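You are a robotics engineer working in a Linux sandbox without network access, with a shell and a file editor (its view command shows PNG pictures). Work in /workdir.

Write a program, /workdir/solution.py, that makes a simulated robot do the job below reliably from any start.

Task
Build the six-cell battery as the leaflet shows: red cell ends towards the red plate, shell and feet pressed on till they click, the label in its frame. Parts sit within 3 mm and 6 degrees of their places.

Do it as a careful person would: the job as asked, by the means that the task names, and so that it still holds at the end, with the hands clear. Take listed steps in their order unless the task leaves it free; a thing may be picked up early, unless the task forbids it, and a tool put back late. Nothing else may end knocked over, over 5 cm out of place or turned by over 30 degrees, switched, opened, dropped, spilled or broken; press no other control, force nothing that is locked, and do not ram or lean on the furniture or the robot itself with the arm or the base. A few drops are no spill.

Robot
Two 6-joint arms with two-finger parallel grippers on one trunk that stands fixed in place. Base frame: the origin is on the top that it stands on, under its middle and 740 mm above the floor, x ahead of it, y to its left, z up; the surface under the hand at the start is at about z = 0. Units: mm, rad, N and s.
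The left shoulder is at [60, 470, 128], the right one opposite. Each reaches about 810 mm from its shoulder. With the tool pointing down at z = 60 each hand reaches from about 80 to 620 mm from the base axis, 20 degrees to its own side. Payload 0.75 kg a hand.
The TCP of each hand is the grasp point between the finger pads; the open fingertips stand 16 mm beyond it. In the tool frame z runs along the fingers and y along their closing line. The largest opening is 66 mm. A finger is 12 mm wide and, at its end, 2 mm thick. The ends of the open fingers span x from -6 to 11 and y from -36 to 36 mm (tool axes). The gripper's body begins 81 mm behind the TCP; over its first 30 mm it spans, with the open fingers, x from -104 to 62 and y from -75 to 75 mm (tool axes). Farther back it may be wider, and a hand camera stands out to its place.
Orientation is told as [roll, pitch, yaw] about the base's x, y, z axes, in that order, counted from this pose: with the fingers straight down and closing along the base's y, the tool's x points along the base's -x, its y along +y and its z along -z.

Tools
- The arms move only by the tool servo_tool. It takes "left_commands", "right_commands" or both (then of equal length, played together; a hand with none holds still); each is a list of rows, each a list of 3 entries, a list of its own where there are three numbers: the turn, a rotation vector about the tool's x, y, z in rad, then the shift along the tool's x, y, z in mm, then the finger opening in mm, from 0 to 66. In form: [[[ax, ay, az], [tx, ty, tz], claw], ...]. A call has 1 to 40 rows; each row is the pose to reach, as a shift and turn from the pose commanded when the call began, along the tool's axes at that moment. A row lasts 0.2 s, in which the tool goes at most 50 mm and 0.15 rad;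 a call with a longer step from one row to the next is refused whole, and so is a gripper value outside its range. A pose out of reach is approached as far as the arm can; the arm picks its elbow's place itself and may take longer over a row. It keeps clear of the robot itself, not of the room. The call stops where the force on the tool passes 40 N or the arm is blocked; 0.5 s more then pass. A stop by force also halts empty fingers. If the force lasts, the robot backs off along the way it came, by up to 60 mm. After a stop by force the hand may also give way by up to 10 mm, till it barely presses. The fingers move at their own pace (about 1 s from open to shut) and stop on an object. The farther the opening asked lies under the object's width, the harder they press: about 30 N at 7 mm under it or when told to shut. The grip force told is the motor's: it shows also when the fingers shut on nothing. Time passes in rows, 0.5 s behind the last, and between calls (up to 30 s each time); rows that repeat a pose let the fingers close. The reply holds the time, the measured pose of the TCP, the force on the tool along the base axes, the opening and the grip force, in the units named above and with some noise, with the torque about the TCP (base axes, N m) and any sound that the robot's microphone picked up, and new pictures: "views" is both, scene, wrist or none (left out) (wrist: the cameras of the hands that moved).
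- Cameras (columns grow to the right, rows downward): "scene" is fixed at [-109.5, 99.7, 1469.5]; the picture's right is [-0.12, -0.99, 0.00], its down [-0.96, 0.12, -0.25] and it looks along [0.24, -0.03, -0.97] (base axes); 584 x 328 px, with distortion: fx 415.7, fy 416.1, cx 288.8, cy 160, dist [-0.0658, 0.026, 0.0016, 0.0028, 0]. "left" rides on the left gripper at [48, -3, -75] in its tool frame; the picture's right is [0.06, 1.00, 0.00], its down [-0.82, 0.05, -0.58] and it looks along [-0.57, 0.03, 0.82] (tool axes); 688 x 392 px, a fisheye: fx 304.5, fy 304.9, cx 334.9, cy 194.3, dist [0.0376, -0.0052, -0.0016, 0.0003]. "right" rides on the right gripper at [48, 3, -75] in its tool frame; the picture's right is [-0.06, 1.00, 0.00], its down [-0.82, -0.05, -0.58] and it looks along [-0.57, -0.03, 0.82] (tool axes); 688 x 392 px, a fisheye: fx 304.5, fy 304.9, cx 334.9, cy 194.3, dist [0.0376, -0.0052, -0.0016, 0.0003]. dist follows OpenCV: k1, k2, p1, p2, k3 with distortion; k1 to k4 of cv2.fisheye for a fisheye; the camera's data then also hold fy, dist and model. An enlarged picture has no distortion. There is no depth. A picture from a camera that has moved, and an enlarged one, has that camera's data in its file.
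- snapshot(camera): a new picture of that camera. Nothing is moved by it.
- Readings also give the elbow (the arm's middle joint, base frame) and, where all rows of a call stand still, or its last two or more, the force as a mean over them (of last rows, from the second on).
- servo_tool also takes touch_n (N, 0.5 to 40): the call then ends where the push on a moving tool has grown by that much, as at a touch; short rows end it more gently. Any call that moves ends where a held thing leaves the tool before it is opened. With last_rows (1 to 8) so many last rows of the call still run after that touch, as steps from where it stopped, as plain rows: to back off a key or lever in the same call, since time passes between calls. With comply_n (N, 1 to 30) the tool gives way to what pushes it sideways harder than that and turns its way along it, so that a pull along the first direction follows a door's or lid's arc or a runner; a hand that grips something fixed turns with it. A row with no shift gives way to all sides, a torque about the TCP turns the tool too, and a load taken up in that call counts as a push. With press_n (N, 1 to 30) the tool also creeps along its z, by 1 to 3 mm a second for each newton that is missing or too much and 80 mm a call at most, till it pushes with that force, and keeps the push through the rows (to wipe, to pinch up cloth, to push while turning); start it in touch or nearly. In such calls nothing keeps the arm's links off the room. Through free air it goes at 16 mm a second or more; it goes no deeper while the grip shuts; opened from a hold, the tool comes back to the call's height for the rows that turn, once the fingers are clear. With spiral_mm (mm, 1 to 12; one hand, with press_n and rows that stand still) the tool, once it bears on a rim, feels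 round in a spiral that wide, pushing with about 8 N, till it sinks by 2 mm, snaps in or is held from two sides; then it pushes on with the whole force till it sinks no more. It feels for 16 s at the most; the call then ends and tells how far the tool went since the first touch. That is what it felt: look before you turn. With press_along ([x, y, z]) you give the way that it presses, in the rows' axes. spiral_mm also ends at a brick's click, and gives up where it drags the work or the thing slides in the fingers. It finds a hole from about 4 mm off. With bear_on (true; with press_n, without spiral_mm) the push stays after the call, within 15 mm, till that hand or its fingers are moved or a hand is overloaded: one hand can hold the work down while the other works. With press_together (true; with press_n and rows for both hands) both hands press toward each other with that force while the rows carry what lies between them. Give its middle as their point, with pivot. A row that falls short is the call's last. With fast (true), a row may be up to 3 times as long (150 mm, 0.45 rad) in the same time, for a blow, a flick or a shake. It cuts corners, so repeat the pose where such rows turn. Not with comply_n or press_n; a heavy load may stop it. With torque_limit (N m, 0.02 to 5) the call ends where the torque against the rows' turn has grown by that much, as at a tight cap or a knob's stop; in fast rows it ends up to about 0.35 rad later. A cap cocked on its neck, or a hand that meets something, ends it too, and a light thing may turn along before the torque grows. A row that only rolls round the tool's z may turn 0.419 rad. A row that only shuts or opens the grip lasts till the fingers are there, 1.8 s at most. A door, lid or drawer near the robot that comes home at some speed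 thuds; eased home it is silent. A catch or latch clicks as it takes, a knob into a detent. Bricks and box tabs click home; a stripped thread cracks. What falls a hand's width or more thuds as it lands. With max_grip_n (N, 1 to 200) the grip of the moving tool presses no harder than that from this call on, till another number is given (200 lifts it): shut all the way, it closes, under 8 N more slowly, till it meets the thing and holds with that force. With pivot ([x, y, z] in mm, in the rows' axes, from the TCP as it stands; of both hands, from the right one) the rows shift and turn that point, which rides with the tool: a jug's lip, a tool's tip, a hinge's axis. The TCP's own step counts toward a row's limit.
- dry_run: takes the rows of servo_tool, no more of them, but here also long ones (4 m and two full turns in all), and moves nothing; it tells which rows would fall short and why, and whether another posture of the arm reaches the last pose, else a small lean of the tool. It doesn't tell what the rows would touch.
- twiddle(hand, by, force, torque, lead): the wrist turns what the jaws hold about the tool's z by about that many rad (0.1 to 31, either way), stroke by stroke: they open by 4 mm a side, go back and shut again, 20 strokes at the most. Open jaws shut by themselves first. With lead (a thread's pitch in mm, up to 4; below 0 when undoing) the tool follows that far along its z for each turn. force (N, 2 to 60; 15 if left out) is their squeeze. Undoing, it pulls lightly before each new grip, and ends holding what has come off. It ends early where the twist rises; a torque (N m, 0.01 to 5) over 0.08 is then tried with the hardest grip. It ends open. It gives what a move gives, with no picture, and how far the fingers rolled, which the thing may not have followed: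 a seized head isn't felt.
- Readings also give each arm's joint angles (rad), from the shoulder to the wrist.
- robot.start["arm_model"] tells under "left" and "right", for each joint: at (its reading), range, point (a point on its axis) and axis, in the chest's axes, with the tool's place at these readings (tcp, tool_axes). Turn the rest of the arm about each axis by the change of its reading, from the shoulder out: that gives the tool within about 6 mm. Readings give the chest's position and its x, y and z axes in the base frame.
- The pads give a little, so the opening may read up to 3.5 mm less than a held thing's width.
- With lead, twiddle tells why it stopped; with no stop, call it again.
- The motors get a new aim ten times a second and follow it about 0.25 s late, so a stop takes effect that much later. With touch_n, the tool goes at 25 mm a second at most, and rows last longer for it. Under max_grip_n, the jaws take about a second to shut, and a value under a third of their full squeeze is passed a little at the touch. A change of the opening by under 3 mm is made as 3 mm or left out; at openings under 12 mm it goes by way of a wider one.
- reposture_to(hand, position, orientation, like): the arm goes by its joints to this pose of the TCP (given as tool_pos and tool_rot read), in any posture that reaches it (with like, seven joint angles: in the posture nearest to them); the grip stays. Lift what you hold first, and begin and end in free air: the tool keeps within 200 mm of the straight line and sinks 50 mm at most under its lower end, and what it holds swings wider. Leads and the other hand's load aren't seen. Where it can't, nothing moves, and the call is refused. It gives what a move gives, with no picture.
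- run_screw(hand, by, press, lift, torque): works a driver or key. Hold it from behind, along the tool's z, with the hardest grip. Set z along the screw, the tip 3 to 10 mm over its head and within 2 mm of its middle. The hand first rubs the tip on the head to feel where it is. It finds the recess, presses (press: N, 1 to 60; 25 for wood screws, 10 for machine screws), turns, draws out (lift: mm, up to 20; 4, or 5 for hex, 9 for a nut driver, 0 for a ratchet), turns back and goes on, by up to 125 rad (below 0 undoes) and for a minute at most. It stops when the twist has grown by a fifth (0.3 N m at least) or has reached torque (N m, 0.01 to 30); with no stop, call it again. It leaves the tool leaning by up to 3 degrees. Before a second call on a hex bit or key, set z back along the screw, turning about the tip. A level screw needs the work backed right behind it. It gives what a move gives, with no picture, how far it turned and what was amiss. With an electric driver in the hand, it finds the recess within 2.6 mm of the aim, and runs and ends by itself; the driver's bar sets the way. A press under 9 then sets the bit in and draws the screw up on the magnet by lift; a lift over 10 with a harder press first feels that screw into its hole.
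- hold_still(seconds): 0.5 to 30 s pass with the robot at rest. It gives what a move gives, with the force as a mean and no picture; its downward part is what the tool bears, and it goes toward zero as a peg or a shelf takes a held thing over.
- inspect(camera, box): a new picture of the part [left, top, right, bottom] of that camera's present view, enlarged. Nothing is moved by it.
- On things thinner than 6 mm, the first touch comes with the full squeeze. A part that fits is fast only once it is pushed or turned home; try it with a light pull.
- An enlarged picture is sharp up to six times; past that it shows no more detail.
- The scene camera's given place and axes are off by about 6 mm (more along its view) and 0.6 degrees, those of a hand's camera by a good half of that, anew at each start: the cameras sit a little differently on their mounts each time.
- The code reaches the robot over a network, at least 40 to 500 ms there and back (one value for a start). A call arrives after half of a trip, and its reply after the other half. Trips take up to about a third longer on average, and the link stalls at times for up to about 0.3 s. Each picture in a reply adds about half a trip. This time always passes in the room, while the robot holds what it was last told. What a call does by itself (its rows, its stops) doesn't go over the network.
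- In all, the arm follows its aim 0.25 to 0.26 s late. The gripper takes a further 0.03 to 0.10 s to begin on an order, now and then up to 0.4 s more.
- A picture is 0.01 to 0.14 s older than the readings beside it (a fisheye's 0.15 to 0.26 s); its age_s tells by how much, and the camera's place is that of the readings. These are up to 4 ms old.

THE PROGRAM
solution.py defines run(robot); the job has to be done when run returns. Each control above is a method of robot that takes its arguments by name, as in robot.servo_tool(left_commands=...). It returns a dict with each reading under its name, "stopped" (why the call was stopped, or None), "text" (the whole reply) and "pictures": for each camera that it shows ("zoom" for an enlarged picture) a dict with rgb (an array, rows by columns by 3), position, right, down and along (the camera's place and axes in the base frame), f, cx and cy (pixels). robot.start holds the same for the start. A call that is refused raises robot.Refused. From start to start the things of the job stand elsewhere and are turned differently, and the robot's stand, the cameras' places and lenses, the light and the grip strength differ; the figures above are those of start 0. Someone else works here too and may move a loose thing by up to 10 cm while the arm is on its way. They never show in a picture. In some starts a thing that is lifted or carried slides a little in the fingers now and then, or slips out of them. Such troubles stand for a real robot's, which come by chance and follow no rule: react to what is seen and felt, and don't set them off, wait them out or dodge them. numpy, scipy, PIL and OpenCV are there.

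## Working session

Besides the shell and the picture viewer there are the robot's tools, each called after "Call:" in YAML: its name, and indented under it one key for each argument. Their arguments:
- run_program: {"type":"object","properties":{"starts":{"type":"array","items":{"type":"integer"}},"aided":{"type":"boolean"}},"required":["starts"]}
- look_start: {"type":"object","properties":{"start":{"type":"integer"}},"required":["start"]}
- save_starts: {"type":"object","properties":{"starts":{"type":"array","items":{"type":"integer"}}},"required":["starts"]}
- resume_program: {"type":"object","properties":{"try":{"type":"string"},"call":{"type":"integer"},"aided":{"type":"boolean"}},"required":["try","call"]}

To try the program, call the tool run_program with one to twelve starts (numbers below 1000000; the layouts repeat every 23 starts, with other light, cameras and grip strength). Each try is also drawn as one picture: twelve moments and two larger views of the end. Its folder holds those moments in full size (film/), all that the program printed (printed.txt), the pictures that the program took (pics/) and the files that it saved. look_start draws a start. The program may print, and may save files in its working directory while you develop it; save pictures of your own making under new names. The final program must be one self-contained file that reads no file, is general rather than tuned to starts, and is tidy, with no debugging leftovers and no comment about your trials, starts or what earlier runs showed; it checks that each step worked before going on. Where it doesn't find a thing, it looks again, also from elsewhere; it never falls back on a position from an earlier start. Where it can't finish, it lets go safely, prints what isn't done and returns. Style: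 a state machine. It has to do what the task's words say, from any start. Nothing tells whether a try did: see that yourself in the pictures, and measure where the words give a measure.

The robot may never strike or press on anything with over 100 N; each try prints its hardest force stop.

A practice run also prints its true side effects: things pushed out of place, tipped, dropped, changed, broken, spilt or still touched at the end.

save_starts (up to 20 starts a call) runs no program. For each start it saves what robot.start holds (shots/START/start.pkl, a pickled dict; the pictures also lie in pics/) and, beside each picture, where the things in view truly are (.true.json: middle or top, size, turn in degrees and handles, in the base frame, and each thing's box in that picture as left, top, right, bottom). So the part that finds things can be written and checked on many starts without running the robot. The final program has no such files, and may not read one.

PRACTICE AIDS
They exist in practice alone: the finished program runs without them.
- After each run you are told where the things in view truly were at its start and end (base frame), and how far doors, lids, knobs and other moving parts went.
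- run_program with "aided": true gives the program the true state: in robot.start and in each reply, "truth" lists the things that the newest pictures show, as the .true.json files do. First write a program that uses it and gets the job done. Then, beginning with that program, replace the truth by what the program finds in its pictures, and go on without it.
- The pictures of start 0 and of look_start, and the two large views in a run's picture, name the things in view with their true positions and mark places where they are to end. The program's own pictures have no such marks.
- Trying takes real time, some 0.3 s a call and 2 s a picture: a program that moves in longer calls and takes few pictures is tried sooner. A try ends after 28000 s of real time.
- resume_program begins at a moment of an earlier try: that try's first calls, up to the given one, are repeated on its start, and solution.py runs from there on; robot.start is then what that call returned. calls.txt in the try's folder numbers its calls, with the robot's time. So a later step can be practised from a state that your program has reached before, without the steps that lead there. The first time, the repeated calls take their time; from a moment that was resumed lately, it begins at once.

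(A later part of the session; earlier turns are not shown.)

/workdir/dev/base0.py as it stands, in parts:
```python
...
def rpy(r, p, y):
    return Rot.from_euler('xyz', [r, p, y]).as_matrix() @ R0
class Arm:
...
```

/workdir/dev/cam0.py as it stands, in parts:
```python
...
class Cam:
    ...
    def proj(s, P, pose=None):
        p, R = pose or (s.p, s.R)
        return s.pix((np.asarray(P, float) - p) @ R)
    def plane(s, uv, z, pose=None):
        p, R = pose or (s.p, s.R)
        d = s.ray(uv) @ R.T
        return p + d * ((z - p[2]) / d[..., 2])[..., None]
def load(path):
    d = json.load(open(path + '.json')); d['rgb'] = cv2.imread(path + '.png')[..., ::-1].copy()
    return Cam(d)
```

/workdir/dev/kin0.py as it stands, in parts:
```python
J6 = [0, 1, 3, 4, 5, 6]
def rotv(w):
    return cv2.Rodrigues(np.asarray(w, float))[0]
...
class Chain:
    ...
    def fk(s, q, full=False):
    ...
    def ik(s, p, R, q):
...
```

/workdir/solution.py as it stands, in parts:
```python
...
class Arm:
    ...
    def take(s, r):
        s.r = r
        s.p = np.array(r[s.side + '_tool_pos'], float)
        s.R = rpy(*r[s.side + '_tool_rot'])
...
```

```bash
cd /workdir; cat > dev/t2.py <<'EOF'
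import sys; sys.path.insert(0,'dev')
from cam0 import *
from scipy.optimize import least_squares
np.set_printoptions(precision=2,suppress=True,linewidth=180)
log=pickle.load(open('runs/006_start10/log.pkl','rb'))
M=[]
for x in (92,22,-48):
    for y in (-15,6): M.append((x,y,10))
for x in (48,-22,-92):
    for y in (-15,6): M.append((x,y,10))
M=np.array(M,float); kind=np.array([0]*6+[1]*6)
Rj=Rot.from_euler('z',-90,degrees=True).as_matrix(); pj=np.array([275.,0,0])
def blobs(c):
    im=c.rgb.astype(np.float32); r,g,b=im[...,0],im[...,1],im[...,2]
    out=[]
    red=cv2.GaussianBlur(r-(g+b)/2,(0,0),0.7); 
    lum=cv2.GaussianBlur(im.mean(2),(0,0),0.7); 
    for k,(sig,thr) in enumerate(((red,30),(lum-cv2.medianBlur(lum.astype(np.uint8),21),45))):
        n,lab,st,cen=cv2.connectedComponentsWithStats((sig>thr).astype(np.uint8))
        for i in range(1,n):
            if not 8<st[i,4]<500: continue
            x,y,w,h=st[i,:4]
            if x<4 or y<4 or x+w>684 or y+h>388: continue
            m=cv2.dilate((lab==i).astype(np.uint8),np.ones((3,3)))>0
            ring=(cv2.dilate(m.astype(np.uint8),np.ones((5,5)))>0)&~m
            if abs(red[ring].mean())>15 or lum[ring].std()>16 or lum[ring].mean()>150: continue
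            if k==1 and abs(red[m].mean())>15: continue
            W=np.clip(sig-np.median(sig[ring]),0,None)*m
            yy,xx=np.mgrid[:392,:688]
            out.append((k,(W*xx).sum()/W.sum(),(W*yy).sum()/W.sum()))
    return np.array(out).reshape(-1,3)
obs=[]
for idx,r in enumerate(log[1:]):
    c=Cam(r['pictures'][r['side']]); B=blobs(c)
    P=(c.plane(B[:,1:],10)-pj)@Rj
    best=(0,)
    for sc in (0.9,0.95,1,1.05,1.1):
      for a in np.radians(np.arange(-8,9,2)):
        Q=sc*P[:,:2]@np.array([[np.cos(a),np.sin(a)],[-np.sin(a),np.cos(a)]])
        for i in range(len(B)):
            for j in np.where(kind==B[i,0])[0]:
                t=M[j,:2]-Q[i]
                if np.linalg.norm(t)>40: continue
                D=np.linalg.norm((Q+t)[:,None]-M[None,:,:2],axis=2)+1000*(B[:,0][:,None]!=kind[None])
                s_=np.exp(-(D.min(0)/4)**2).sum()
                if s_>best[0]: best=(s_,D,t)
    if best[0]==0: print(idx,'none'); continue
    D=best[1]; js=np.where(D.min(0)<6)[0]; uv=B[D.argmin(0)[js],1:]
    obs.append(dict(idx=idx,side=r['side'],js=js,uv=uv,cam=c,q=np.array(r[r['side']+'_joint angles']),r={k:v for k,v in r.items() if k!='pictures'}))
    print(idx,r['side'],len(js),round(best[0],1),best[2],end=' | ')
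pickle.dump(obs,open('dev/obs10.pkl','wb'))
EOF
python3 dev/t2.py
cat > dev/t3.py <<'EOF'
import sys; sys.path.insert(0,'dev')
from cam0 import *
from scipy.optimize import least_squares
np.set_printoptions(precision=2,suppress=True,linewidth=180)
obs=[o for o in pickle.load(open('dev/obs10.pkl','rb')) if len(o['js'])>=7]
Rj=Rot.from_euler('z',-90,degrees=True).as_matrix(); pj=np.array([275.,0,0])
def model(a):
    return np.array([(x+s*a[1],y,10) for s in (1,-1) for x in (a[0],0,-a[0]) for y in (a[2],a[3])])@Rj.T+pj
def pose(o,x): return (o['cam'].p+x[:3], Rot.from_rotvec(x[3:]/100).as_matrix()@o['cam'].R)
def solve(a):
    M=model(a); tot=[]
    for o in obs:
        s=least_squares(lambda x:np.r_[(o['cam'].proj(M[o['js']],pose(o,x))-o['uv']).ravel(),x*0.005],o.get('x',np.zeros(6)),loss='soft_l1',f_scale=0.3); o['x']=s.x; o['rms']=np.sqrt(np.mean(s.fun[:-6]**2)); tot.append(s.fun)
    return np.concatenate(tot)
s=least_squares(lambda b:solve([70,b[0],-15,b[1]]),[22,6],diff_step=1e-3,loss='soft_l1',f_scale=0.3,max_nfev=6); print(s.x)
for o in obs: print(o['idx'],o['side'],len(o['js']),'%.2f'%o['rms'],o['x'][:3],np.degrees(o['x'][3:]/100))
EOF
python3 dev/t3.py
```

```text
0 right 12 10.7 [-8.4  -0.06] | 1 right 12 10.2 [-10.11  -7.32] | 2 right 9 8.3 [-11.19  -0.49] | 3 right 11 10.0 [-9.06 -3.43] | 4 right 8 6.5 [-13.75   1.87] | 5 right 12 10.6 [-8.73 -5.47] | 6 right 10 8.6 [-9.46 -7.5 ] | 7 right 11 10.3 [-13.02  -3.92] | 8 right 12 9.7 [-10.96  -8.78] | 9 right 12 10.7 [-11.99  -8.12] | 10 right 11 10.1 [-10.17  -2.21] | 11 right 10 8.1 [-11.61   1.67] | 12 right 10 8.9 [-10.6   -0.12] | 13 right 8 7.5 [-9.36 -4.71] | 14 right 10 8.8 [-10.06  -7.13] | 15 right 12 9.5 [-15.51  -4.36] | 16 right 10 8.4 [-17.34  -1.27] | 17 right 9 7.9 [-13.21  -4.4 ] | 18 right 3 2.8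 [-13.63 -22.44] | 19 right 9 8.4 [-21.71  -3.62] | 20 right 11 9.5 [-19.13  -5.78] | 21 right 11 9.9 [-12.8   -8.42] | 22 right 9 7.4 [-10.75  -6.59] | 23 right 10 9.2 [-8.94 -4.77] | 24 right 7 6.0 [-14.74  -5.22] | 25 right 12 10.0 [-10.28  -5.09] | 26 right 8 7.5 [-8.13 -3.74] | 27 right 8 6.5 [-7.26 -3.11] | 28 right 7 6.4 [-7.62 -3.27] | 29 right 11 9.8 [-9.91 -3.53] | 30 right 7 6.4 [-7.61 -2.86] | 31 right 6 5.5 [-7.33 -4.98] | 32 right 7 6.5 [-7.71 -3.1 ] | 33 right 7 6.3 [-8.36 -2.58] | 34 right 8 7.5 [-8.51 -3.72] | 35 right 8 7.4 [-7.85 -2.54] | 36 right 8 7.5 [-8.28 -3.91] | 37 right 8 7.3 [-8.57 -5.06] | 38 right 7 6.4 [-7.74 -3.98] | 39 right 7 6.5 [-8.02 -2.75] | 40 right 7 6.4 [-7.79 -2.96] | 41 right 9 8.0 [-7.27 -4.39] | 42 right 7 6.4 [-7.43 -3.32] | 43 right 7 6.4 [-7.55 -3.4 ] | 44 right 7 6.4 [-7.59 -3.41] | 45 right 8 7.5 [-7.82 -3.83] | 46 right 7 6.4 [-7.65 -3.54] | 47 left 12 10.6 [-13.69  -4.73] | 48 left 12 10.7 [-15.63  -5.19] | 49 left 12 11.1 [-4.74 -5.67] | 50 left 12 11.1 [-15.16  -8.13] | 51 left 12 11.0 [-10.45 -11.09] | 52 left 12 9.8 [-10.87  -7.59] | 53 left 11 9.3 [-7.93 -3.77] | 54 left 12 10.7 [-14.56  -4.02] | 55 left 12 11.6 [-5.54 -7.64] | 56 left 12 10.2 [-7.22 -6.73] | 57 left 10 9.1 [-7.59 -9.39] | 58 left 12 10.1 [-11.79 -10.42] | 59 left 12 11.2 [-14.74  -6.65] | 60 left 12 10.9 [-10.7   -6.54] | 61 left 11 10.4 [-6.18 -4.73] | 62 left 11 9.7 [-7.73 -3.96] | 63 left 10 9.7 [-4.44 -5.98] | 64 left 12 9.6 [-11.6   -6.73] | 65 left 12 11.3 [-7.79 -4.7 ] | 66 left 10 9.4 [-8.82  1.14] | 67 left 12 9.7 [-9.99 -1.64] | 68 left 11 10.7 [-4.08 -2.  ] | 69 left 10 8.6 [-8.04 -2.14] | 70 left 10 8.9 [-7.95  1.2 ] | 71 left 11 10.1 [-4.93 -0.25] | 72 left 10 8.8 [-10.88  -3.73] | 73 left 9 7.4 [-9.44 -0.95] | 74 left 9 7.4 [-9.39  0.3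 ] | 75 left 9 7.4 [-9.68 -0.52] | 76 left 12 9.7 [-9.6  -1.13] | 77 left 9 7.3 [-9.59 -0.35] | 78 left 6 5.5 [-10.44  -1.91] | 79 left 9 7.4 [-9.79 -0.58] | 80 left 9 7.5 [-9.62 -0.22] | 81 left 9 7.4 [-9.83 -0.78] | 82 left 9 7.4 [-9.36  0.18] | 83 left 9 7.3 [-9.46  0.02] | 84 left 8 7.1 [-9.39 -0.17] | 85 left 11 9.1 [-9.61 -0.72] | 86 left 8 6.8 [-7.39 -0.4 ] | 87 left 9 7.3 [-9.45 -0.45] | 88 left 10 8.6 [-10.64   0.12] | 89 left 9 7.4 [-9.47 -0.48] | 90 left 10 8.3 [-9.72 -0.35] | 91 left 10 7.9 [-8.97  0.34] | 92 left 10 8.3 [-9.61 -1.04] | 93 left 10 7.9 [-8.94  0.44] | [21.84  7.03]
0 right 12 0.05 [2.34 0.89 2.54] [ 2.52  1.21 -2.93]
1 right 12 0.04 [-1.15  1.95  0.01] [ 2.68  0.95 -1.58]
2 right 9 0.05 [1.06 1.7  2.36] [ 2.66  0.61 -2.79]
3 right 11 0.08 [1.37 1.24 2.6 ] [ 2.62  1.09 -2.68]
4 right 8 0.03 [0.69 0.55 2.08] [ 2.48  0.25 -3.12]
5 right 12 0.05 [-0.53  1.7   1.07] [ 2.65  1.07 -2.29]
6 right 10 0.06 [-0.04  1.63  1.4 ] [ 2.77  1.72 -1.81]
7 right 11 0.07 [1.81 3.24 1.36] [ 2.4   1.23 -2.28]
8 right 12 0.08 [0.12 3.09 0.65] [ 2.55  1.57 -1.81]
9 right 12 0.07 [-0.11  0.35  2.02] [ 2.73  1.44 -1.87]
10 right 11 0.07 [1.77 2.09 2.42] [ 2.67  1.38 -2.69]
11 right 10 0.05 [0.81 0.98 2.39] [ 2.59  0.45 -3.14]
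12 right 10 0.05 [1.08 2.08 2.05] [ 2.43  0.68 -3.05]
13 right 8 0.08 [-1.14  4.34  0.27] [ 2.59  1.52 -2.43]
14 right 10 0.05 [-0.69  2.57  0.41] [ 2.79  1.42 -1.92]
15 right 12 0.11 [-4.52  2.07 -1.95] [ 3.1   0.91 -2.02]
16 right 10 0.07 [-4.72  2.89 -2.76] [ 2.8   0.5  -2.25]
17 right 9 0.08 [-3.04  2.94 -0.92] [ 2.46  0.73 -2.13]
19 right 9 0.08 [-7.2   3.56 -3.21] [ 2.76  0.31 -1.84]
20 right 11 0.05 [ 1.63  3.89 -2.18] [ 2.7   2.23 -1.68]
21 right 11 0.15 [-6.83  3.33 -4.94] [ 2.43  0.63 -1.45]
22 right 9 0.08 [-3.03  2.7  -2.3 ] [ 2.38  1.95 -2.01]
23 right 10 0.07 [-3.76  1.81 -4.47] [ 2.29  0.77 -1.76]
24 right 7 0.05 [-4.95  2.84 -1.81] [ 2.35  0.42 -1.94]
25 right 12 0.04 [-3.45  1.32 -3.99] [ 2.57  1.66 -2.08]
26 right 8 0.07 [-0.12  2.89  0.52] [ 2.7   1.35 -2.34]
27 right 8 3.05 [-0.2   4.13  0.98] [ 2.41  1.31 -2.67]
28 right 7 0.07 [-0.01  3.08  0.52] [ 2.66  1.34 -2.37]
29 right 11 0.05 [-0.93  2.86  0.22] [ 2.75  0.99 -2.28]
30 right 7 0.07 [0.67 3.13 0.9 ] [ 2.63  1.45 -2.39]
32 right 7 0.10 [-0.01  3.88  0.76] [ 2.48  1.33 -2.48]
33 right 7 0.06 [-1.32  3.63  0.26] [ 2.59  1.02 -2.5 ]
34 right 8 0.05 [0.23 3.43 1.25] [ 2.59  1.53 -2.4 ]
35 right 8 0.07 [-0.09  3.18  1.31] [ 2.64  1.31 -2.54]
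36 right 8 0.09 [0.01 3.54 0.9 ] [ 2.55  1.46 -2.38]
37 right 8 0.07 [0.27 3.02 0.55] [ 2.63  1.46 -2.2 ]
38 right 7 0.06 [0.2  3.97 1.24] [ 2.4   1.35 -2.39]
39 right 7 0.05 [-0.85  3.2   0.28] [ 2.59  0.9  -2.49]
40 right 7 0.07 [-0.14  3.96  0.92] [ 2.5   1.25 -2.47]
41 right 9 0.10 [-1.36  3.21  0.17] [ 2.69  1.14 -2.23]
42 right 7 0.09 [-0.14  3.53  0.68] [ 2.52  1.32 -2.41]
43 right 7 0.06 [0.08 2.09 0.98] [ 2.92  1.54 -2.23]
44 right 7 0.05 [-0.89  3.85  0.37] [ 2.48  1.1  -2.47]
45 right 8 0.05 [-1.15  3.46  0.69] [ 2.56  1.03 -2.38]
46 right 7 0.05 [-0.55  3.31  0.67] [ 2.62  1.26 -2.4 ]
47 left 12 0.08 [ 8.68  6.26 -1.75] [1.5  3.39 0.83]
48 left 12 0.07 [ 4.38  5.95 -3.32] [0.99 2.87 1.1 ]
49 left 12 0.06 [ 3.2   4.31 -0.1 ] [0.2  3.08 0.53]
50 left 12 0.09 [ 2.5   6.63 -4.  ] [1.29 2.   0.42]
51 left 12 0.08 [ 3.63  5.45 -1.83] [ 0.8   2.92 -0.03]
52 left 12 0.09 [ 4.95  6.8  -3.51] [0.76 3.32 0.58]
53 left 11 0.05 [ 7.6   4.69 -0.46] [0.82 2.91 0.5 ]
54 left 12 0.09 [ 3.73  5.59 -2.46] [0.82 2.95 1.15]
55 left 12 0.08 [10.48  4.77  1.02] [ 0.16  3.77 -0.26]
56 left 12 0.06 [ 5.92  4.08 -0.32] [ 0.39  2.69 -0.01]
57 left 10 0.08 [ 7.43  4.83 -0.68] [ 0.34  3.05 -0.27]
58 left 12 0.08 [11.49  6.07 -1.33] [ 0.72  3.82 -0.19]
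59 left 12 0.08 [ 6.81  5.65 -2.31] [1.09 3.01 0.81]
60 left 12 0.05 [ 5.67  4.4  -1.21] [0.76 2.91 0.58]
61 left 11 0.06 [10.58  4.25  1.7 ] [ 0.51  3.49 -0.21]
62 left 11 0.07 [8.93 5.04 0.52] [ 0.59  2.92 -0.1 ]
63 left 10 0.13 [ 9.91  7.96 -0.01] [-0.74  3.16 -0.41]
64 left 12 0.09 [12.07  7.15 -1.25] [ 0.97  2.94 -0.36]
65 left 12 0.06 [11.82  6.79 -1.18] [ 0.2   3.14 -0.47]
66 left 10 0.04 [10.94  8.43 -1.18] [0.28 2.73 0.35]
67 left 12 0.05 [11.11  6.33 -0.96] [0.82 2.84 0.22]
68 left 11 0.07 [9.25 5.34 1.26] [-0.3   2.59 -0.17]
69 left 10 0.06 [12.93  6.11 -1.45] [0.24 3.32 0.41]
70 left 10 0.05 [10.22  7.44 -1.26] [0.01 2.61 0.51]
71 left 11 0.05 [10.57  6.95  1.14] [-0.55  2.85 -0.28]
72 left 10 0.05 [ 8.59  4.97 -5.02] [0.85 2.24 0.27]
73 left 9 0.14 [ 9.72  5.11 -0.21] [0.87 2.87 0.75]
74 left 9 0.61 [10.56  4.94  0.39] [0.95 3.01 0.85]
75 left 9 0.21 [10.15  6.07 -0.28] [0.67 2.97 0.7 ]
76 left 12 0.07 [10.41  5.68  0.13] [0.69 3.19 0.68]
77 left 9 0.05 [11.34  5.79  0.41] [0.78 3.41 0.72]
79 left 9 0.21 [11.03  5.79  0.2 ] [0.8  3.25 0.72]
80 left 9 0.08 [10.36  5.24  0.31] [0.8  3.12 0.86]
81 left 9 0.06 [ 9.45  6.08 -0.28] [0.69 2.76 0.67]
82 left 9 0.07 [ 9.39  6.28 -0.32] [0.72 2.67 0.63]
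83 left 9 0.74 [ 9.92  6.31 -0.56] [0.62 2.77 0.74]
84 left 8 0.10 [10.06  5.2  -0.15] [0.8  2.97 0.85]
85 left 11 0.38 [ 9.76  5.44 -0.4 ] [0.82 2.83 0.73]
86 left 8 0.09 [10.92  5.25  0.84] [0.66 3.3  0.54]
87 left 9 0.12 [ 9.87  6.12 -0.15] [0.59 2.95 0.7 ]
88 left 10 0.07 [10.28  6.12 -0.48] [0.97 2.88 0.97]
89 left 9 0.15 [10.24  5.13  0.12] [0.9  3.03 0.83]
90 left 10 0.04 [10.49  5.85 -0.16] [0.79 3.01 0.71]
91 left 10 1.01 [ 9.48  6.11 -0.41] [0.63 2.71 0.69]
92 left 10 0.29 [9.92 5.55 0.01] [0.79 3.06 0.72]
93 left 10 0.68 [10.95  5.63  0.51] [0.79 3.23 0.72]
```

```bash
cd /workdir; cat > dev/t4.py <<'EOF'
import sys; sys.path.insert(0,'dev')
from cam0 import *
from scipy.optimize import least_squares
exec(open('dev/base0.py').read()); exec(open('dev/kin0.py').read())
np.set_printoptions(precision=2,suppress=True,linewidth=200)
log=pickle.load(open('runs/006_start10/log.pkl','rb'))
obs=[o for o in pickle.load(open('dev/obs10.pkl','rb')) if len(o['js'])>=7]
ch={s:Chain(log[0],s) for s in ('left','right')}
M0=np.array([(x+s*22,y,0) for s in (1,-1) for x in (70,0,-70) for y in (-15,7)],float)
mass=[0,0.8,0.6,0.3,0.3,0.8]
for o in obs:
    C=ch[o['side']]; r=o['r']; s=o['side']
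    p=np.array(r[s+'_tool_pos']); R=rpy(*r[s+'_tool_rot'])
    q=o['q'][J6]; o['q6']=q
    _,_,pts,axs=C.fk(q,True); o['pts'],o['axs']=pts,axs; o['p'],o['R']=p,R
    com=[pts[0],(pts[1]+pts[2])/2,(pts[2]+pts[3])/2,(pts[3]+pts[4])/2,(pts[4]+pts[5])/2,p+R@[-10,0,-100]]
    o['tau']=np.array([sum(mass[k]*9.81*np.cross((com[k]-pts[j])/1000,[0,0,-1])@axs[j] for k in range(j,6)) for j in range(6)])
    prev=log[o['idx']]; o['dir']=np.tanh((q-np.array(prev[s+'_joint angles'])[J6])/0.01)
    o['F']=np.r_[r[s+'_contact_force'],np.array(r[s+'_torque'])*1000]
    J=np.vstack([np.cross(axs,p-pts).T,axs.T]); o['tf']=J.T@o['F']/1000
names=['off']*6+['mount']*6+['sag']*6+['dir']*6+['gain']*6+['tf']*6+['base']*6+['sg']*6
def campose(o,a):
    a=a.reshape(-1,6)
    d=(a[0]+a[2]*o['tau']+a[3]*o['dir']+a[4]*(o['q6']-ch[o['side']].at)+a[5]*o['tf']+a[7]*np.tanh(o['tau']/0.05))/1000
    c=o['cam']; p=c.p+c.R@a[1,:3]; R=c.R@rotv(a[1,3:]/1000)
    for j in range(5,-1,-1):
        Q=rotv(o['axs'][j]*d[j]); p=o['pts'][j]+Q@(p-o['pts'][j]); R=Q@R
    Q=rotv(a[6,3:]/1000); p=o['pts'][0]+Q@(p-o['pts'][0])+a[6,:3]; R=Q@R
    return p,R
def fit(use,show=False):
    idx=np.array([i for i,n in enumerate(names) if n in use])
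    def un(x):
        A={}
        for k,s in enumerate(('left','right')):
            a=np.zeros(len(names)); a[idx]=x[5+k*len(idx):5+(k+1)*len(idx)]; A[s]=a
        M=(M0*(1+x[4]/1000))@rotv([0,0,-np.pi/2+x[3]/1000]).T+x[:3]+[275,0,10]
        return A,M
    def f(x):
        A,M=un(x)
        return np.concatenate([(o['cam'].proj(M[o['js']],campose(o,A[o['side']]))-o['uv']).ravel() for o in obs]+[x*0.01])
    s=least_squares(f,np.zeros(5+2*len(idx)),loss='soft_l1',f_scale=0.7,max_nfev=15)
    r=s.fun[:-len(s.x)]; print(use,'rms',np.sqrt(np.mean(np.minimum(r**2,9))),'med',np.median(abs(r)),'jig',s.x[:5])
    A,M=un(s.x)
    for k in A:
        for u in use: print('   ',k,u,A[k][[i for i,n in enumerate(names) if n==u]])
    if show:
        for o in obs: print(o['idx'],np.median(o['cam'].proj(M[o['js']],campose(o,A[o['side']]))-o['uv'],0),end='')
fit(['off','mount'])
fit(['off','mount','sag'])
fit(['off','mount','sag','dir'])
fit(['off','mount','sag','dir','gain','tf','base','sg'],True)
EOF
time python3 dev/t4.py
```

```text
['off', 'mount'] rms 0.3238115508868269 med 0.16536981770816794 jig [-0.77  1.94 -1.32 13.85  4.32]
    left off [-32.23  -3.88   8.91  42.01  32.4  -34.4 ]
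    left mount [ -3.35  -0.07   2.65   0.85  11.17 -18.39]
    right off [ -4.77  -1.88   7.37  40.03 -34.34   1.86]
    right mount [-0.23  0.35  0.12 -0.65 -3.33 12.38]
['off', 'mount', 'sag'] rms 0.6636335583231033 med 0.37221344087566877 jig [-2.5  -1.52 -4.55 13.13 -0.7 ]
    left off [-21.48  -3.59   0.42  34.94  15.43  -1.95]
    left mount [-2.5   1.57  3.81 10.39 -3.28  0.19]
    left sag [ 0.    0.29  3.37 -3.99 -1.93 -0.07]
    right off [ -5.96  -0.11   1.69  42.57 -19.8   10.41]
    right mount [-2.12  1.87 -1.94 -0.71  5.94 16.95]
    right sag [ 0.    1.85 -0.87  4.72 -1.83  0.02]
['off', 'mount', 'sag', 'dir'] rms 0.33140196283692214 med 0.1824588192422425 jig [-2.42  2.44 -0.13 13.98  5.28]
    left off [-28.95 -17.58  19.44  40.57  30.25  -7.33]
    left mount [-2.02 -0.02  2.48  1.62 -4.47  0.73]
    left sag [ 0.    0.74 -0.62  2.47 -3.16 -2.88]
    left dir [ 0.03 -0.18 -0.27 -0.04 -0.27 -0.2 ]
    right off [ -1.69 -10.32  20.13  40.49 -34.94   8.62]
    right mount [-0.09  0.77 -0.06  0.83 -1.82  9.16]
    right sag [ 0.    0.53 -2.25  0.47  0.94  1.76]
    right dir [-0.   -0.06 -0.35 -0.11 -0.32  0.1 ]
['off', 'mount', 'sag', 'dir', 'gain', 'tf', 'base', 'sg'] rms 0.5099477259477961 med 0.2845118743795112 jig [-2.   -0.72 -2.97 -0.12 15.08]
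    left off [-9.51  2.55  8.37 46.99 44.33 -6.7 ]
    left mount [-2.76 -0.28  0.84 -1.84 -2.25  6.27]
    left sag [-0.    0.08 -5.54  2.    5.58 -0.07]
    left dir [ 0.08 -0.33 -0.48  0.28 -0.3   0.37]
    left gain [ 0.4  -0.36  7.64  2.42  3.32  0.03]
    left tf [ 0.26 -1.17  0.44 -1.18 -0.9  -3.15]
    left base [ 5.87  3.58 -1.28 -0.4   5.37  9.51]
    left sg [ 0.    2.55  8.37 -0.15 -0.49 -1.16]
    right off [ -4.69   4.2    1.91  41.33 -44.71  10.93]
    right mount [ 0.79 -0.35  0.12 -1.06 -6.14  7.49]
    right sag [ 0.   -1.21  2.51 -2.94  5.62  0.14]
    right dir [-0.23 -0.23 -0.95 -0.34 -1.    0.36]
    right gain [-3.87  2.08  2.99  2.29  7.75 -1.91]
    right tf [-1.29  0.19 -0.36 -0.24  0.74  1.2 ]
    right base [-3.87 -2.85  4.25 -2.5   0.57 -4.69]
    right sg [-0.    4.2   1.91  1.27 -0.35  2.77]
0 [ 0.3  -0.93]1 [ 0.46 -0.19]2 [0.55 0.95]3 [ 0.18 -0.22]4 [0.33 1.09]5 [-0.03 -0.25]6 [0.84 0.25]7 [0.59 0.05]8 [ 0.49 -0.11]9 [0.4 0.5]10 [ 0.78 -0.26]11 [ 0.67 -0.17]12 [0.34 0.18]13 [0.81 0.06]14 [0.42 0.05]15 [1.67 0.21]16 [0.61 0.4 ]17 [0.09 0.11]19 [0.91 0.29]20 [0.87 0.57]21 [-0.15  0.4 ]22 [-0.17  1.07]23 [ 0.06 -0.19]24 [ 0.17 -0.56]25 [-0.08 -0.27]26 [0.38 0.1 ]27 [ 0.11 -0.12]28 [0.51 0.11]29 [0.11 0.82]30 [0.08 0.44]32 [0.58 0.48]33 [ 0.14 -0.26]34 [0.43 0.1 ]35 [0.36 0.06]36 [ 0.45 -0.03]37 [0.41 0.4 ]38 [0.6  0.45]39 [ 0.85 -0.12]40 [1.05 0.23]41 [0.12 0.13]42 [0.35 0.41]43 [0.28 0.14]44 [ 0.56 -0.09]45 [ 0.33 -0.25]46 [ 0.76 -0.38]47 [0.53 0.03]48 [-0.2   0.39]49 [ 0.03 -0.75]50 [0.12 0.01]51 [ 0.74 -0.12]52 [ 0.58 -0.2 ]53 [-0.28  0.01]54 [-0.59  0.44]55 [0.33 0.11]56 [-0.26 -0.27]57 [-0.27  0.17]58 [-0.05  0.28]59 [-0.16  0.08]60 [-0.  -0.2]61 [-0.17 -0.09]62 [-0.8  -0.11]63 [-0.24  0.12]64 [-0.65  0.09]65 [-0.54 -0.23]66 [ 0.41 -0.25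]67 [-0.23 -0.59]68 [ 0.06 -0.26]69 [ 0.05 -0.14]70 [-0.12  0.53]71 [-0.47 -0.63]72 [-0.76 -0.44]73 [-0.4  -0.22]74 [-0.38  0.4 ]75 [-0.31 -0.27]76 [ 0.04 -0.05]77 [-0.05 -0.19]79 [-0.17 -0.  ]80 [-0.33  0.24]81 [ 0.08 -0.07]82 [-0.42  0.18]83 [-0.34  0.21]84 [-0.19 -0.45]85 [-0.17 -0.09]86 [0.04 0.06]87 [-0.56 -0.53]88 [-0.12 -0.08]89 [-0.26 -0.07]90 [-0.32 -0.24]91 [-0.3  -0.16]92 [-0.18 -0.39]93 [-0.26  0.13]
real	0m24.893s
user	0m30.559s
sys	0m0.168s
```

```bash
cd /workdir; python3 - <<'EOF'
s=open('dev/t4.py').read()
s=s.replace("""    s=least_squares(f,np.zeros(5+2*len(idx)),loss='soft_l1',f_scale=0.7,max_nfev=15)
""","""    x=np.zeros(5+2*len(idx))
    for it in range(8):
        r=f(x); Jm=np.array([(f(x+1e-3*e)-r)/1e-3 for e in np.eye(len(x))]).T
        w=np.ones(len(r)) if it<2 else 1/np.sqrt(1+(r/0.4)**2); w[-len(x):]=1
        x=x-np.linalg.lstsq(Jm*w[:,None],r*w,rcond=None)[0]
    class s: pass
    s.x=x; s.fun=f(x)
""").replace("fit(['off','mount','sag','dir','gain','tf','base','sg'],True)","fit(['off','mount','sag','tf'])\nfit(['off','mount','sag','sg'])\nfit(['off','mount','gain'])\nfit(['off','mount','sag','base'])\nfit(['off','mount','sag','dir','gain','tf','base','sg'])")
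open('dev/t4.py','w').write(s)
EOF
time python3 dev/t4.py
```

```text
['off', 'mount'] rms 0.32468976133065974 med 0.1588219263112336 jig [-0.81  1.95 -1.21 14.03  4.37]
    left off [-32.11  -4.06   8.91  41.96  32.52 -28.26]
    left mount [ -3.09  -0.11   2.6    0.66   7.79 -13.53]
    right off [ -4.66  -1.96   7.34  40.07 -34.24  -6.83]
    right mount [ 0.2   0.38  0.08 -0.71 -8.35 19.33]
['off', 'mount', 'sag'] rms 0.31522611456609695 med 0.15725660674635833 jig [-2.52  1.96 -0.54 13.71  4.96]
    left off [-29.25 -13.55  17.5   42.35  31.52 -25.29]
    left mount [ -3.16  -0.14   2.8    1.13   7.4  -12.68]
    left sag [ 0.    0.53 -0.88  2.9   0.21 -9.56]
    right off [ -1.75 -12.23  19.57  40.21 -34.09  -2.51]
    right mount [ 0.18  0.25  0.67  0.29 -7.13 18.12]
    right sag [-0.    0.6  -1.91  4.82  3.03  8.45]
['off', 'mount', 'sag', 'dir'] rms 0.31015653677708055 med 0.1543621049796826 jig [-2.5   2.2  -0.21 13.41  5.35]
    left off [-29.38 -16.86  20.45  42.11  31.91 -30.54]
    left mount [ -3.34  -0.07   2.73   1.32  10.08 -16.71]
    left sag [-0.    0.78 -1.4   3.15  0.51 -9.66]
    left dir [ 0.06 -0.27 -0.14  0.03 -0.15  0.  ]
    right off [ -1.57  -9.48  21.63  40.23 -33.99   1.19]
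    right mount [ 0.05  0.48  0.25  0.3  -5.31 15.48]
    right sag [ 0.    0.37 -2.59  2.9   2.29 10.3 ]
    right dir [ 0.02 -0.05 -0.33 -0.03 -0.33  0.06]
['off', 'mount', 'sag', 'tf'] rms 0.31051953906630625 med 0.15838518331443652 jig [-2.56  2.14 -0.55 13.69  5.49]
    left off [-29.3  -16.11  19.81  42.25  31.32 -30.9 ]
    left mount [ -3.45  -0.22   2.86   1.01  10.69 -17.16]
    left sag [  0.     0.7   -1.16   3.62   0.41 -15.64]
    left tf [-0.2   0.11 -0.13  0.04  0.15 -5.69]
    right off [ -1.54 -11.24  22.97  40.19 -34.25   0.14]
    right mount [ 0.09  0.24  0.6   0.23 -5.73 16.12]
    right sag [-0.    0.5  -2.74  4.66  4.95  8.28]
    right tf [-0.05  0.03 -0.01  0.07  0.16 -0.36]
['off', 'mount', 'sag', 'sg'] rms 0.313982432689744 med 0.15637405661772164 jig [-2.28  1.91 -0.58 13.62  4.83]
    left off [-29.54  -6.11   7.98  42.18  31.87 -24.88]
    left mount [ -3.06  -0.12   2.8    1.16   6.79 -12.19]
    left sag [-0.    0.46 -0.77  2.32 -1.73 -0.38]
    left sg [-0.   -6.11  7.98  0.04  0.38 -0.54]
    right off [ -2.22  -6.2    9.03  40.21 -34.25  -1.93]
    right mount [ 0.21  0.17  0.76  0.16 -6.92 17.16]
    right sag [ 0.    0.6  -1.57  6.01  2.45  0.59]
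    right sg [-0.   -6.2   9.03 -0.21  0.1   0.74]
['off', 'mount', 'gain'] rms 0.3117227620242913 med 0.15624962085581728 jig [-2.7   1.24 -0.47 13.25  9.88]
    left off [-34.4  -13.04  11.66  42.32  33.7  -15.44]
    left mount [-2.82 -0.63  2.89  0.75  2.13 -4.67]
    left gain [ 5.19  5.35  2.74 -0.51  0.33  0.06]
    right off [ -2.22  -9.45  11.43  40.12 -32.57   2.73]
    right mount [ 0.02 -0.51  0.99 -0.28 -4.59 14.09]
    right gain [ 7.61  7.84  2.08 -3.76 -1.38  0.58]
['off', 'mount', 'sag', 'base'] rms 0.3087732959246411 med 0.15588519613604035 jig [-1.69 -0.34 -0.59  2.52  6.75]
    left off [ -8.58  -4.7   15.96  42.35  31.05 -12.06]
    left mount [-2.78 -0.23  2.62  0.91  0.71 -2.11]
    left sag [ -0.    -0.05  -1.7    0.1    2.67 -10.69]
    left base [6.09 1.76 1.49 0.51 4.49 8.59]
    right off [ -5.95  -8.33  20.29  40.24 -33.46  -1.85]
    right mount [ 0.21  0.59 -0.21  0.02 -7.2  18.18]
    right sag [-0.    0.07 -3.06 -0.26  2.27 11.67]
    right base [-4.56 -1.27 -0.88 -3.1   0.82 -5.95]
['off', 'mount', 'sag', 'dir', 'gain', 'tf', 'base', 'sg'] rms 0.2951618818756197 med 0.14560577120025187 jig [-1.06 -0.63 -1.92  1.4  17.88]
    left off [-10.41 -12.02   7.19  42.03  36.19  -9.  ]
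    left mount [-2.62 -0.76  2.63  0.45 -1.45  0.68]
    left sag [ 0.    1.79 -2.48  7.79  9.57  0.02]
    left dir [ 0.04 -0.3  -0.33  0.05 -0.24  0.03]
    left gain [ 3.78 -1.18 11.49  9.88 10.17 -0.01]
    left tf [-0.13 -0.12 -0.01 -0.3  -0.04 -5.01]
    left base [ 6.02  3.84  3.04  9.05  8.15 10.42]
    left sg [ -0.   -12.02   7.19   0.14   0.47  -0.87]
    right off [ -6.41  -3.01   0.43  40.24 -25.15   5.89]
    right mount [-0.03  0.22 -0.84 -0.56 -3.58 12.24]
    right sag [ 0.   -0.47 -2.71 -0.59  4.37  0.01]
    right dir [-0.07 -0.15 -0.32 -0.2  -0.54 -0.12]
    right gain [ 6.82 12.82 12.08  3.49  7.37  0.43]
    right tf [ 0.08 -0.24  0.23 -0.6  -0.17 -2.22]
    right base [ -5.08  -3.09  -1.1  -11.84   5.22  -6.41]
    right sg [-0.   -3.01  0.43 -0.16  0.07  0.24]
real	0m28.959s
user	0m35.706s
sys	0m0.112s
```

```bash
cd /workdir; cat dev/base0.py dev/kin0.py > solution.py; cat >> solution.py <<'EOF'
def run(robot):
    import io, contextlib
    arms = {s: Arm(robot, s) for s in ('left', 'right')}
    ch = {s: Chain(robot.start, s) for s in arms}
    rng = np.random.default_rng(1)
    log = []
    def go(s, p, R, **k):
        A = arms[s]
        with contextlib.redirect_stdout(io.StringIO()):
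            r = A.go(p, R, **k)
        if r['stopped']: print(r['text'])
        return r
    for s, sg in (('right', -1), ('left', 1)):
        C, A = ch[s], arms[s]
        for p, yaw, pitch in (([270, 120, 130], 0, 0), ([270, 0, 120], 1.57, 0), ([400, 330, 120], 0.5, 0), ([200, 200, 90], 0.5, 0), ([300, 470, 90], 0, 0), ([260, 250, 160], 0, 0.5)):
            p = np.array(p) * [1, sg, 1]
            r = go(s, p, rpy(0, pitch, -sg * yaw))
            q0 = C.ik(A.cp, A.cR, np.array(r[s + '_joint angles'])[J6])
            qc = q0.copy()
            for i in range(12):
                qprev = C.ik(A.p, A.R, qc)
                amp = np.array([.025, .04, .03, .025, .025, .025])
                qc = q0 + amp * rng.uniform(-1, 1, 6)
                hold = [1, 2, 4][i % 3]
                r = go(s, *C.fk(qc), hold=hold)
                log.append(dict(side=s, qc=qc, qprev=qprev, q=C.ik(A.p, A.R, qc), qr=np.array(r[s + '_joint angles'])[J6], F=r[s + '_contact_force'], T=r[s + '_torque'], hold=hold, t=r['t']))
        go(s, [250, sg * 420, 250], rpy(0, 0, 0))
    pickle.dump((robot.start, log), open('log.pkl', 'wb'))
EOF
```

```text
(no output)
```

Call:
run_program:
  starts: [0,11]
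  aided: true

```text
start 0: the program ran to its end; ended at 211 s after 158 calls; force stops 0; side effects: none; picture: runs/007_start0/film.png
truly, at the start (base frame, mm): round cell middle [141.0, -19.0, 9.0], turned 21.0 degrees; round cell middle [407.0, 22.0, 9.0], turned 133.0 degrees; round cell middle [251.0, 324.0, 17.0], turned -148.0 degrees; round cell middle [125.0, 132.0, 13.0], turned -140.0 degrees; round cell middle [393.0, -103.0, 9.0], turned -81.0 degrees; round cell middle [142.0, -144.0, 9.0], turned 109.0 degrees; black contact plate middle [335.0, 178.0, 15.0], turned -110.0 degrees; white contact plate middle [369.0, 273.0, 15.0], turned -110.0 degrees; white contact plate middle [319.0, 131.0, 15.0], turned -110.0 degrees; red contact plate middle [352.0, 226.0, 15.0], turned -110.0 degrees; green protection board middle [72.0, -256.0, 9.0], turned -105.0 degrees; yellow connector middle [178.0, -255.0, 9.0], turned 159.0 degrees; rating label middle [463.0, -133.0, 75.0], turned -79.0 degrees; upper shell middle [441.0, -372.0, 16.0], turned 82.0 degrees; rubber foot middle [317.0, -449.0, 10.0], turned 34.0 degrees; rubber foot middle [354.0, -235.0, 4.0], turned 129.0 degrees
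truly, at the end (base frame, mm): round cell middle [141.0, -19.0, 9.0], turned 21.0 degrees; round cell middle [407.0, 22.0, 9.0], turned 133.0 degrees; round cell middle [251.0, 324.0, 17.0], turned -148.0 degrees; round cell middle [125.0, 132.0, 13.0], turned -140.0 degrees; round cell middle [393.0, -103.0, 9.0], turned -81.0 degrees; round cell middle [142.0, -144.0, 9.0], turned 109.0 degrees; black contact plate middle [335.0, 178.0, 15.0], turned -110.0 degrees; white contact plate middle [369.0, 273.0, 15.0], turned -110.0 degrees; white contact plate middle [319.0, 131.0, 15.0], turned -110.0 degrees; red contact plate middle [352.0, 226.0, 15.0], turned -110.0 degrees; green protection board middle [72.0, -256.0, 9.0], turned -105.0 degrees; yellow connector middle [178.0, -255.0, 9.0], turned 159.0 degrees; rating label middle [463.0, -133.0, 75.0], turned -79.0 degrees; upper shell middle [441.0, -372.0, 16.0], turned 82.0 degrees; rubber foot middle [317.0, -449.0, 10.0], turned 34.0 degrees; rubber foot middle [354.0, -235.0, 4.0], turned 129.0 degrees

start 11: the program ran to its end; ended at 219 s after 158 calls; force stops 0; side effects: none; picture: runs/007_start11/film.png
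truly, at the start (base frame, mm): round cell middle [200.0, 518.0, 14.0], turned -74.0 degrees; round cell middle [459.0, 421.0, 9.0], turned -135.0 degrees; round cell middle [252.0, 568.0, 9.0], turned 54.0 degrees; round cell middle [104.0, 114.0, 9.0], turned -110.0 degrees; round cell middle [379.0, 136.0, 9.0], turned 92.0 degrees; round cell middle [100.0, 292.0, 9.0], turned 68.0 degrees; black contact plate middle [377.0, 365.0, 15.0], turned -90.0 degrees; white contact plate middle [377.0, 465.0, 15.0], turned -90.0 degrees; white contact plate middle [377.0, 315.0, 15.0], turned -90.0 degrees; red contact plate middle [377.0, 415.0, 15.0], turned -90.0 degrees; green protection board middle [167.0, 98.0, 9.0], turned -99.0 degrees; yellow connector middle [280.0, -202.0, 15.0], turned -156.0 degrees; rating label middle [474.0, 110.0, 75.0], turned -92.0 degrees; upper shell middle [362.0, -157.0, 16.0], turned -108.0 degrees; rubber foot middle [475.0, -69.0, 4.0], turned 150.0 degrees; rubber foot middle [134.0, -132.0, 4.0], turned 143.0 degrees
truly, at the end (base frame, mm): round cell middle [200.0, 518.0, 14.0], turned -74.0 degrees; round cell middle [459.0, 421.0, 9.0], turned -135.0 degrees; round cell middle [252.0, 568.0, 9.0], turned 54.0 degrees; round cell middle [104.0, 114.0, 9.0], turned -110.0 degrees; round cell middle [379.0, 136.0, 9.0], turned 92.0 degrees; round cell middle [100.0, 292.0, 9.0], turned 68.0 degrees; black contact plate middle [377.0, 365.0, 15.0], turned -90.0 degrees; white contact plate middle [377.0, 465.0, 15.0], turned -90.0 degrees; white contact plate middle [377.0, 315.0, 15.0], turned -90.0 degrees; red contact plate middle [377.0, 415.0, 15.0], turned -90.0 degrees; green protection board middle [167.0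, 98.0, 9.0], turned -99.0 degrees; yellow connector middle [280.0, -202.0, 15.0], turned -156.0 degrees; rating label middle [474.0, 110.0, 75.0], turned -92.0 degrees; upper shell middle [362.0, -157.0, 16.0], turned -108.0 degrees; rubber foot middle [475.0, -69.0, 4.0], turned 150.0 degrees; rubber foot middle [134.0, -132.0, 4.0], turned 143.0 degrees
```

```bash
cd /workdir; cat > dev/t5.py <<'EOF'
import sys,glob; sys.path.insert(0,'dev')
exec(open('dev/base0.py').read()); exec(open('dev/kin0.py').read())
np.set_printoptions(precision=2,suppress=True,linewidth=200)
try:
    import matplotlib; print('mpl')
except Exception as e: print(e)
mass=[0,0.8,0.6,0.3,0.3,0.8]
for f in sorted(glob.glob('runs/00[78]*/log.pkl')):
    st,log=pickle.load(open(f,'rb'))
    for side in ('left','right'):
        C=Chain(st,side); L=[o for o in log if o['side']==side]
        for o in L:
            p,R,pts,axs=C.fk(o['q'],True)
            com=[pts[0],(pts[1]+pts[2])/2,(pts[2]+pts[3])/2,(pts[3]+pts[4])/2,(pts[4]+pts[5])/2,p+R@[-10,0,-100]]
            o['tau']=np.array([sum(mass[k]*9.81*np.cross((com[k]-pts[j])/1000,[0,0,-1])@axs[j] for k in range(j,6)) for j in range(6)])
            J=np.vstack([np.cross(axs,p-pts).T,axs.T]); o['tf']=J.T@np.r_[o['F'],np.array(o['T'])*1000]/1000
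        g=lambda k:np.array([o[k] for o in L])
        lag=(g('qc')-g('q'))*1000; mv=(g('q')-g('qprev'))*1000; tau=g('tau'); tf=g('tf'); hold=g('hold')
        print(f,side)
        for j in range(6):
            m=abs(mv[:,j])>4; s=np.sign(mv[:,j])
            A=np.c_[np.ones(len(L)),tau[:,j],s,s*abs(tau[:,j]),s*(hold-2),s*np.minimum(abs(mv[:,j]),40)/40]
            x=np.linalg.solve(A[m].T@A[m]+1e-3*np.eye(6),A[m].T@lag[m,j]); res=(A@x-lag[:,j])[m]
            B=np.c_[np.ones(len(L)),tau[:,j],tf[:,j]]; y=np.linalg.solve(B.T@B+1e-3*np.eye(3),B.T@lag[:,j])
            print(j,m.sum(),'tau',tau[:,j].min().round(1),tau[:,j].max().round(1),'[1,tau,s,s|tau|,hold,size]',x,'sd %.2f'%res.std(),'| lag~[1,tau,tf]',y,'sd %.2f'%(B@y-lag[:,j]).std())
EOF
python3 dev/t5.py
```

```text
No module named 'matplotlib'
runs/007_start0/log.pkl left
0 56 tau 0.0 0.0 [1,tau,s,s|tau|,hold,size] [-0.77  0.    1.88  0.   -0.25  0.75] sd 2.90 | lag~[1,tau,tf] [-0.7  0.  -2.4] sd 3.58
1 40 tau 3.4 9.8 [1,tau,s,s|tau|,hold,size] [ 5.55 -1.65  5.25  1.68 -0.73  1.3 ] sd 2.75 | lag~[1,tau,tf] [  0.52  -0.15 -11.8 ] sd 12.34
2 53 tau 4.0 4.7 [1,tau,s,s|tau|,hold,size] [-0.36 -0.03 20.74 -3.81  0.16  0.68] sd 4.16 | lag~[1,tau,tf] [-3.86  0.87 -3.36] sd 4.78
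3 54 tau -0.2 0.1 [1,tau,s,s|tau|,hold,size] [ 0.77 18.5   3.89 -1.61  1.5  -3.89] sd 8.52 | lag~[1,tau,tf] [  1.04  17.76 -13.79] sd 8.93
4 53 tau -0.3 0.1 [1,tau,s,s|tau|,hold,size] [  0.14 -13.2    5.77   3.87  -0.11  -5.34] sd 4.00 | lag~[1,tau,tf] [ 1.1  -6.1  -1.62] sd 5.34
5 61 tau -0.0 0.0 [1,tau,s,s|tau|,hold,size] [  1.17 218.89   3.33 -37.99  -1.69   0.61] sd 6.52 | lag~[1,tau,tf] [  1.04 242.33 -77.21] sd 7.37
runs/007_start0/log.pkl right
0 54 tau 0.0 0.0 [1,tau,s,s|tau|,hold,size] [ 1.81  0.    2.68  0.    0.08 -0.5 ] sd 4.06 | lag~[1,tau,tf] [ 1.43  0.   -5.47] sd 4.56
1 41 tau 3.4 9.8 [1,tau,s,s|tau|,hold,size] [ 7.69 -1.61  8.63  1.05  0.5   0.57] sd 3.64 | lag~[1,tau,tf] [  3.38  -0.71 -11.54] sd 13.12
2 40 tau 4.0 4.6 [1,tau,s,s|tau|,hold,size] [-26.8    5.21  17.97  -2.47   1.55  -3.9 ] sd 5.03 | lag~[1,tau,tf] [-55.33  12.09  -3.51] sd 5.66
3 55 tau -0.2 0.1 [1,tau,s,s|tau|,hold,size] [-3.26 19.94  4.62 -0.95  0.   -4.57] sd 10.17 | lag~[1,tau,tf] [-2.78 21.78 -7.98] sd 9.85
4 55 tau -0.3 0.1 [1,tau,s,s|tau|,hold,size] [ 3.21  0.74  5.75  2.2  -0.23 -6.26] sd 4.52 | lag~[1,tau,tf] [ 3.63  3.11 -1.87] sd 5.34
5 53 tau -0.0 0.0 [1,tau,s,s|tau|,hold,size] [  2.87 183.13   0.63 -93.23  -0.55   2.6 ] sd 7.76 | lag~[1,tau,tf] [  2.42 225.93 -27.56] sd 7.73
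runs/007_start11/log.pkl left
0 56 tau 0.0 0.0 [1,tau,s,s|tau|,hold,size] [ 0.17  0.    1.9   0.   -0.36  1.59] sd 2.10 | lag~[1,tau,tf] [ 0.19  0.   -4.39] sd 3.07
1 41 tau 3.5 9.9 [1,tau,s,s|tau|,hold,size] [ 6.93 -3.11  7.04  1.25 -0.57 -0.74] sd 3.61 | lag~[1,tau,tf] [ 4.84 -2.25 -8.79] sd 11.40
2 49 tau 3.9 4.6 [1,tau,s,s|tau|,hold,size] [-46.    11.17  21.85  -3.59  -0.3   -0.75] sd 3.98 | lag~[1,tau,tf] [-45.98  11.34  -3.52] sd 5.26
3 50 tau -0.2 0.1 [1,tau,s,s|tau|,hold,size] [ 2.4  -0.17  3.4   2.57  0.65 -2.85] sd 4.43 | lag~[1,tau,tf] [ 2.24 -0.84 -8.89] sd 5.41
4 55 tau -0.3 0.1 [1,tau,s,s|tau|,hold,size] [ -3.12 -12.46   2.5   12.59   0.34  -1.79] sd 4.06 | lag~[1,tau,tf] [-2.44 -8.62 -1.48] sd 4.95
5 54 tau -0.0 0.0 [1,tau,s,s|tau|,hold,size] [ -0.31 111.89   2.93 -22.27  -0.97   1.19] sd 4.27 | lag~[1,tau,tf] [ -0.21 120.69 -92.05] sd 4.92
runs/007_start11/log.pkl right
0 55 tau 0.0 0.0 [1,tau,s,s|tau|,hold,size] [-2.98  0.    3.47  0.   -0.45 -2.98] sd 2.66 | lag~[1,tau,tf] [-2.63  0.    1.86] sd 3.42
1 42 tau 3.5 9.8 [1,tau,s,s|tau|,hold,size] [14.6  -3.99  8.94  1.08  0.48  1.9 ] sd 3.00 | lag~[1,tau,tf] [  9.95  -2.93 -12.55] sd 13.02
2 42 tau 4.0 4.6 [1,tau,s,s|tau|,hold,size] [-36.11   7.75  17.68  -2.26  -0.13  -3.74] sd 4.65 | lag~[1,tau,tf] [-16.21   2.98  -4.02] sd 5.42
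3 57 tau -0.2 0.1 [1,tau,s,s|tau|,hold,size] [11.38 11.15  1.56  1.95 -0.32  0.07] sd 6.27 | lag~[1,tau,tf] [ 11.32  16.49 -12.72] sd 6.13
4 56 tau -0.3 0.1 [1,tau,s,s|tau|,hold,size] [ 1.28 -4.74  3.18  3.92  0.49 -0.44] sd 3.58 | lag~[1,tau,tf] [ 1.47 -1.39 -1.72] sd 4.67
5 48 tau -0.0 0.0 [1,tau,s,s|tau|,hold,size] [-5.16 36.69  0.32 11.78 -0.47  3.82] sd 6.01 | lag~[1,tau,tf] [ -4.97  24.18 -53.06] sd 5.78
```

```bash
cd /workdir; python3 - <<'EOF'
s=open('solution.py').read()
s=s.replace("""            q0 = C.ik(""","""            r = robot.reposture_to(hand=s, position=[float(v) for v in p], orientation=[0, pitch, -sg * yaw], like=r[s + '_joint angles']); A.take(r)
            print(r['t'], r['stopped'], A.p - p, r[s + '_tool_rot'])
            q0 = C.ik(""")
s=s.replace("    pickle.dump(","    print(r['text'])\n    pickle.dump(")
open('solution.py','w').write(s)
EOF
sed -i 's/00\[78\]/00[89]/' dev/t5.py
```

```text
(no output)
```

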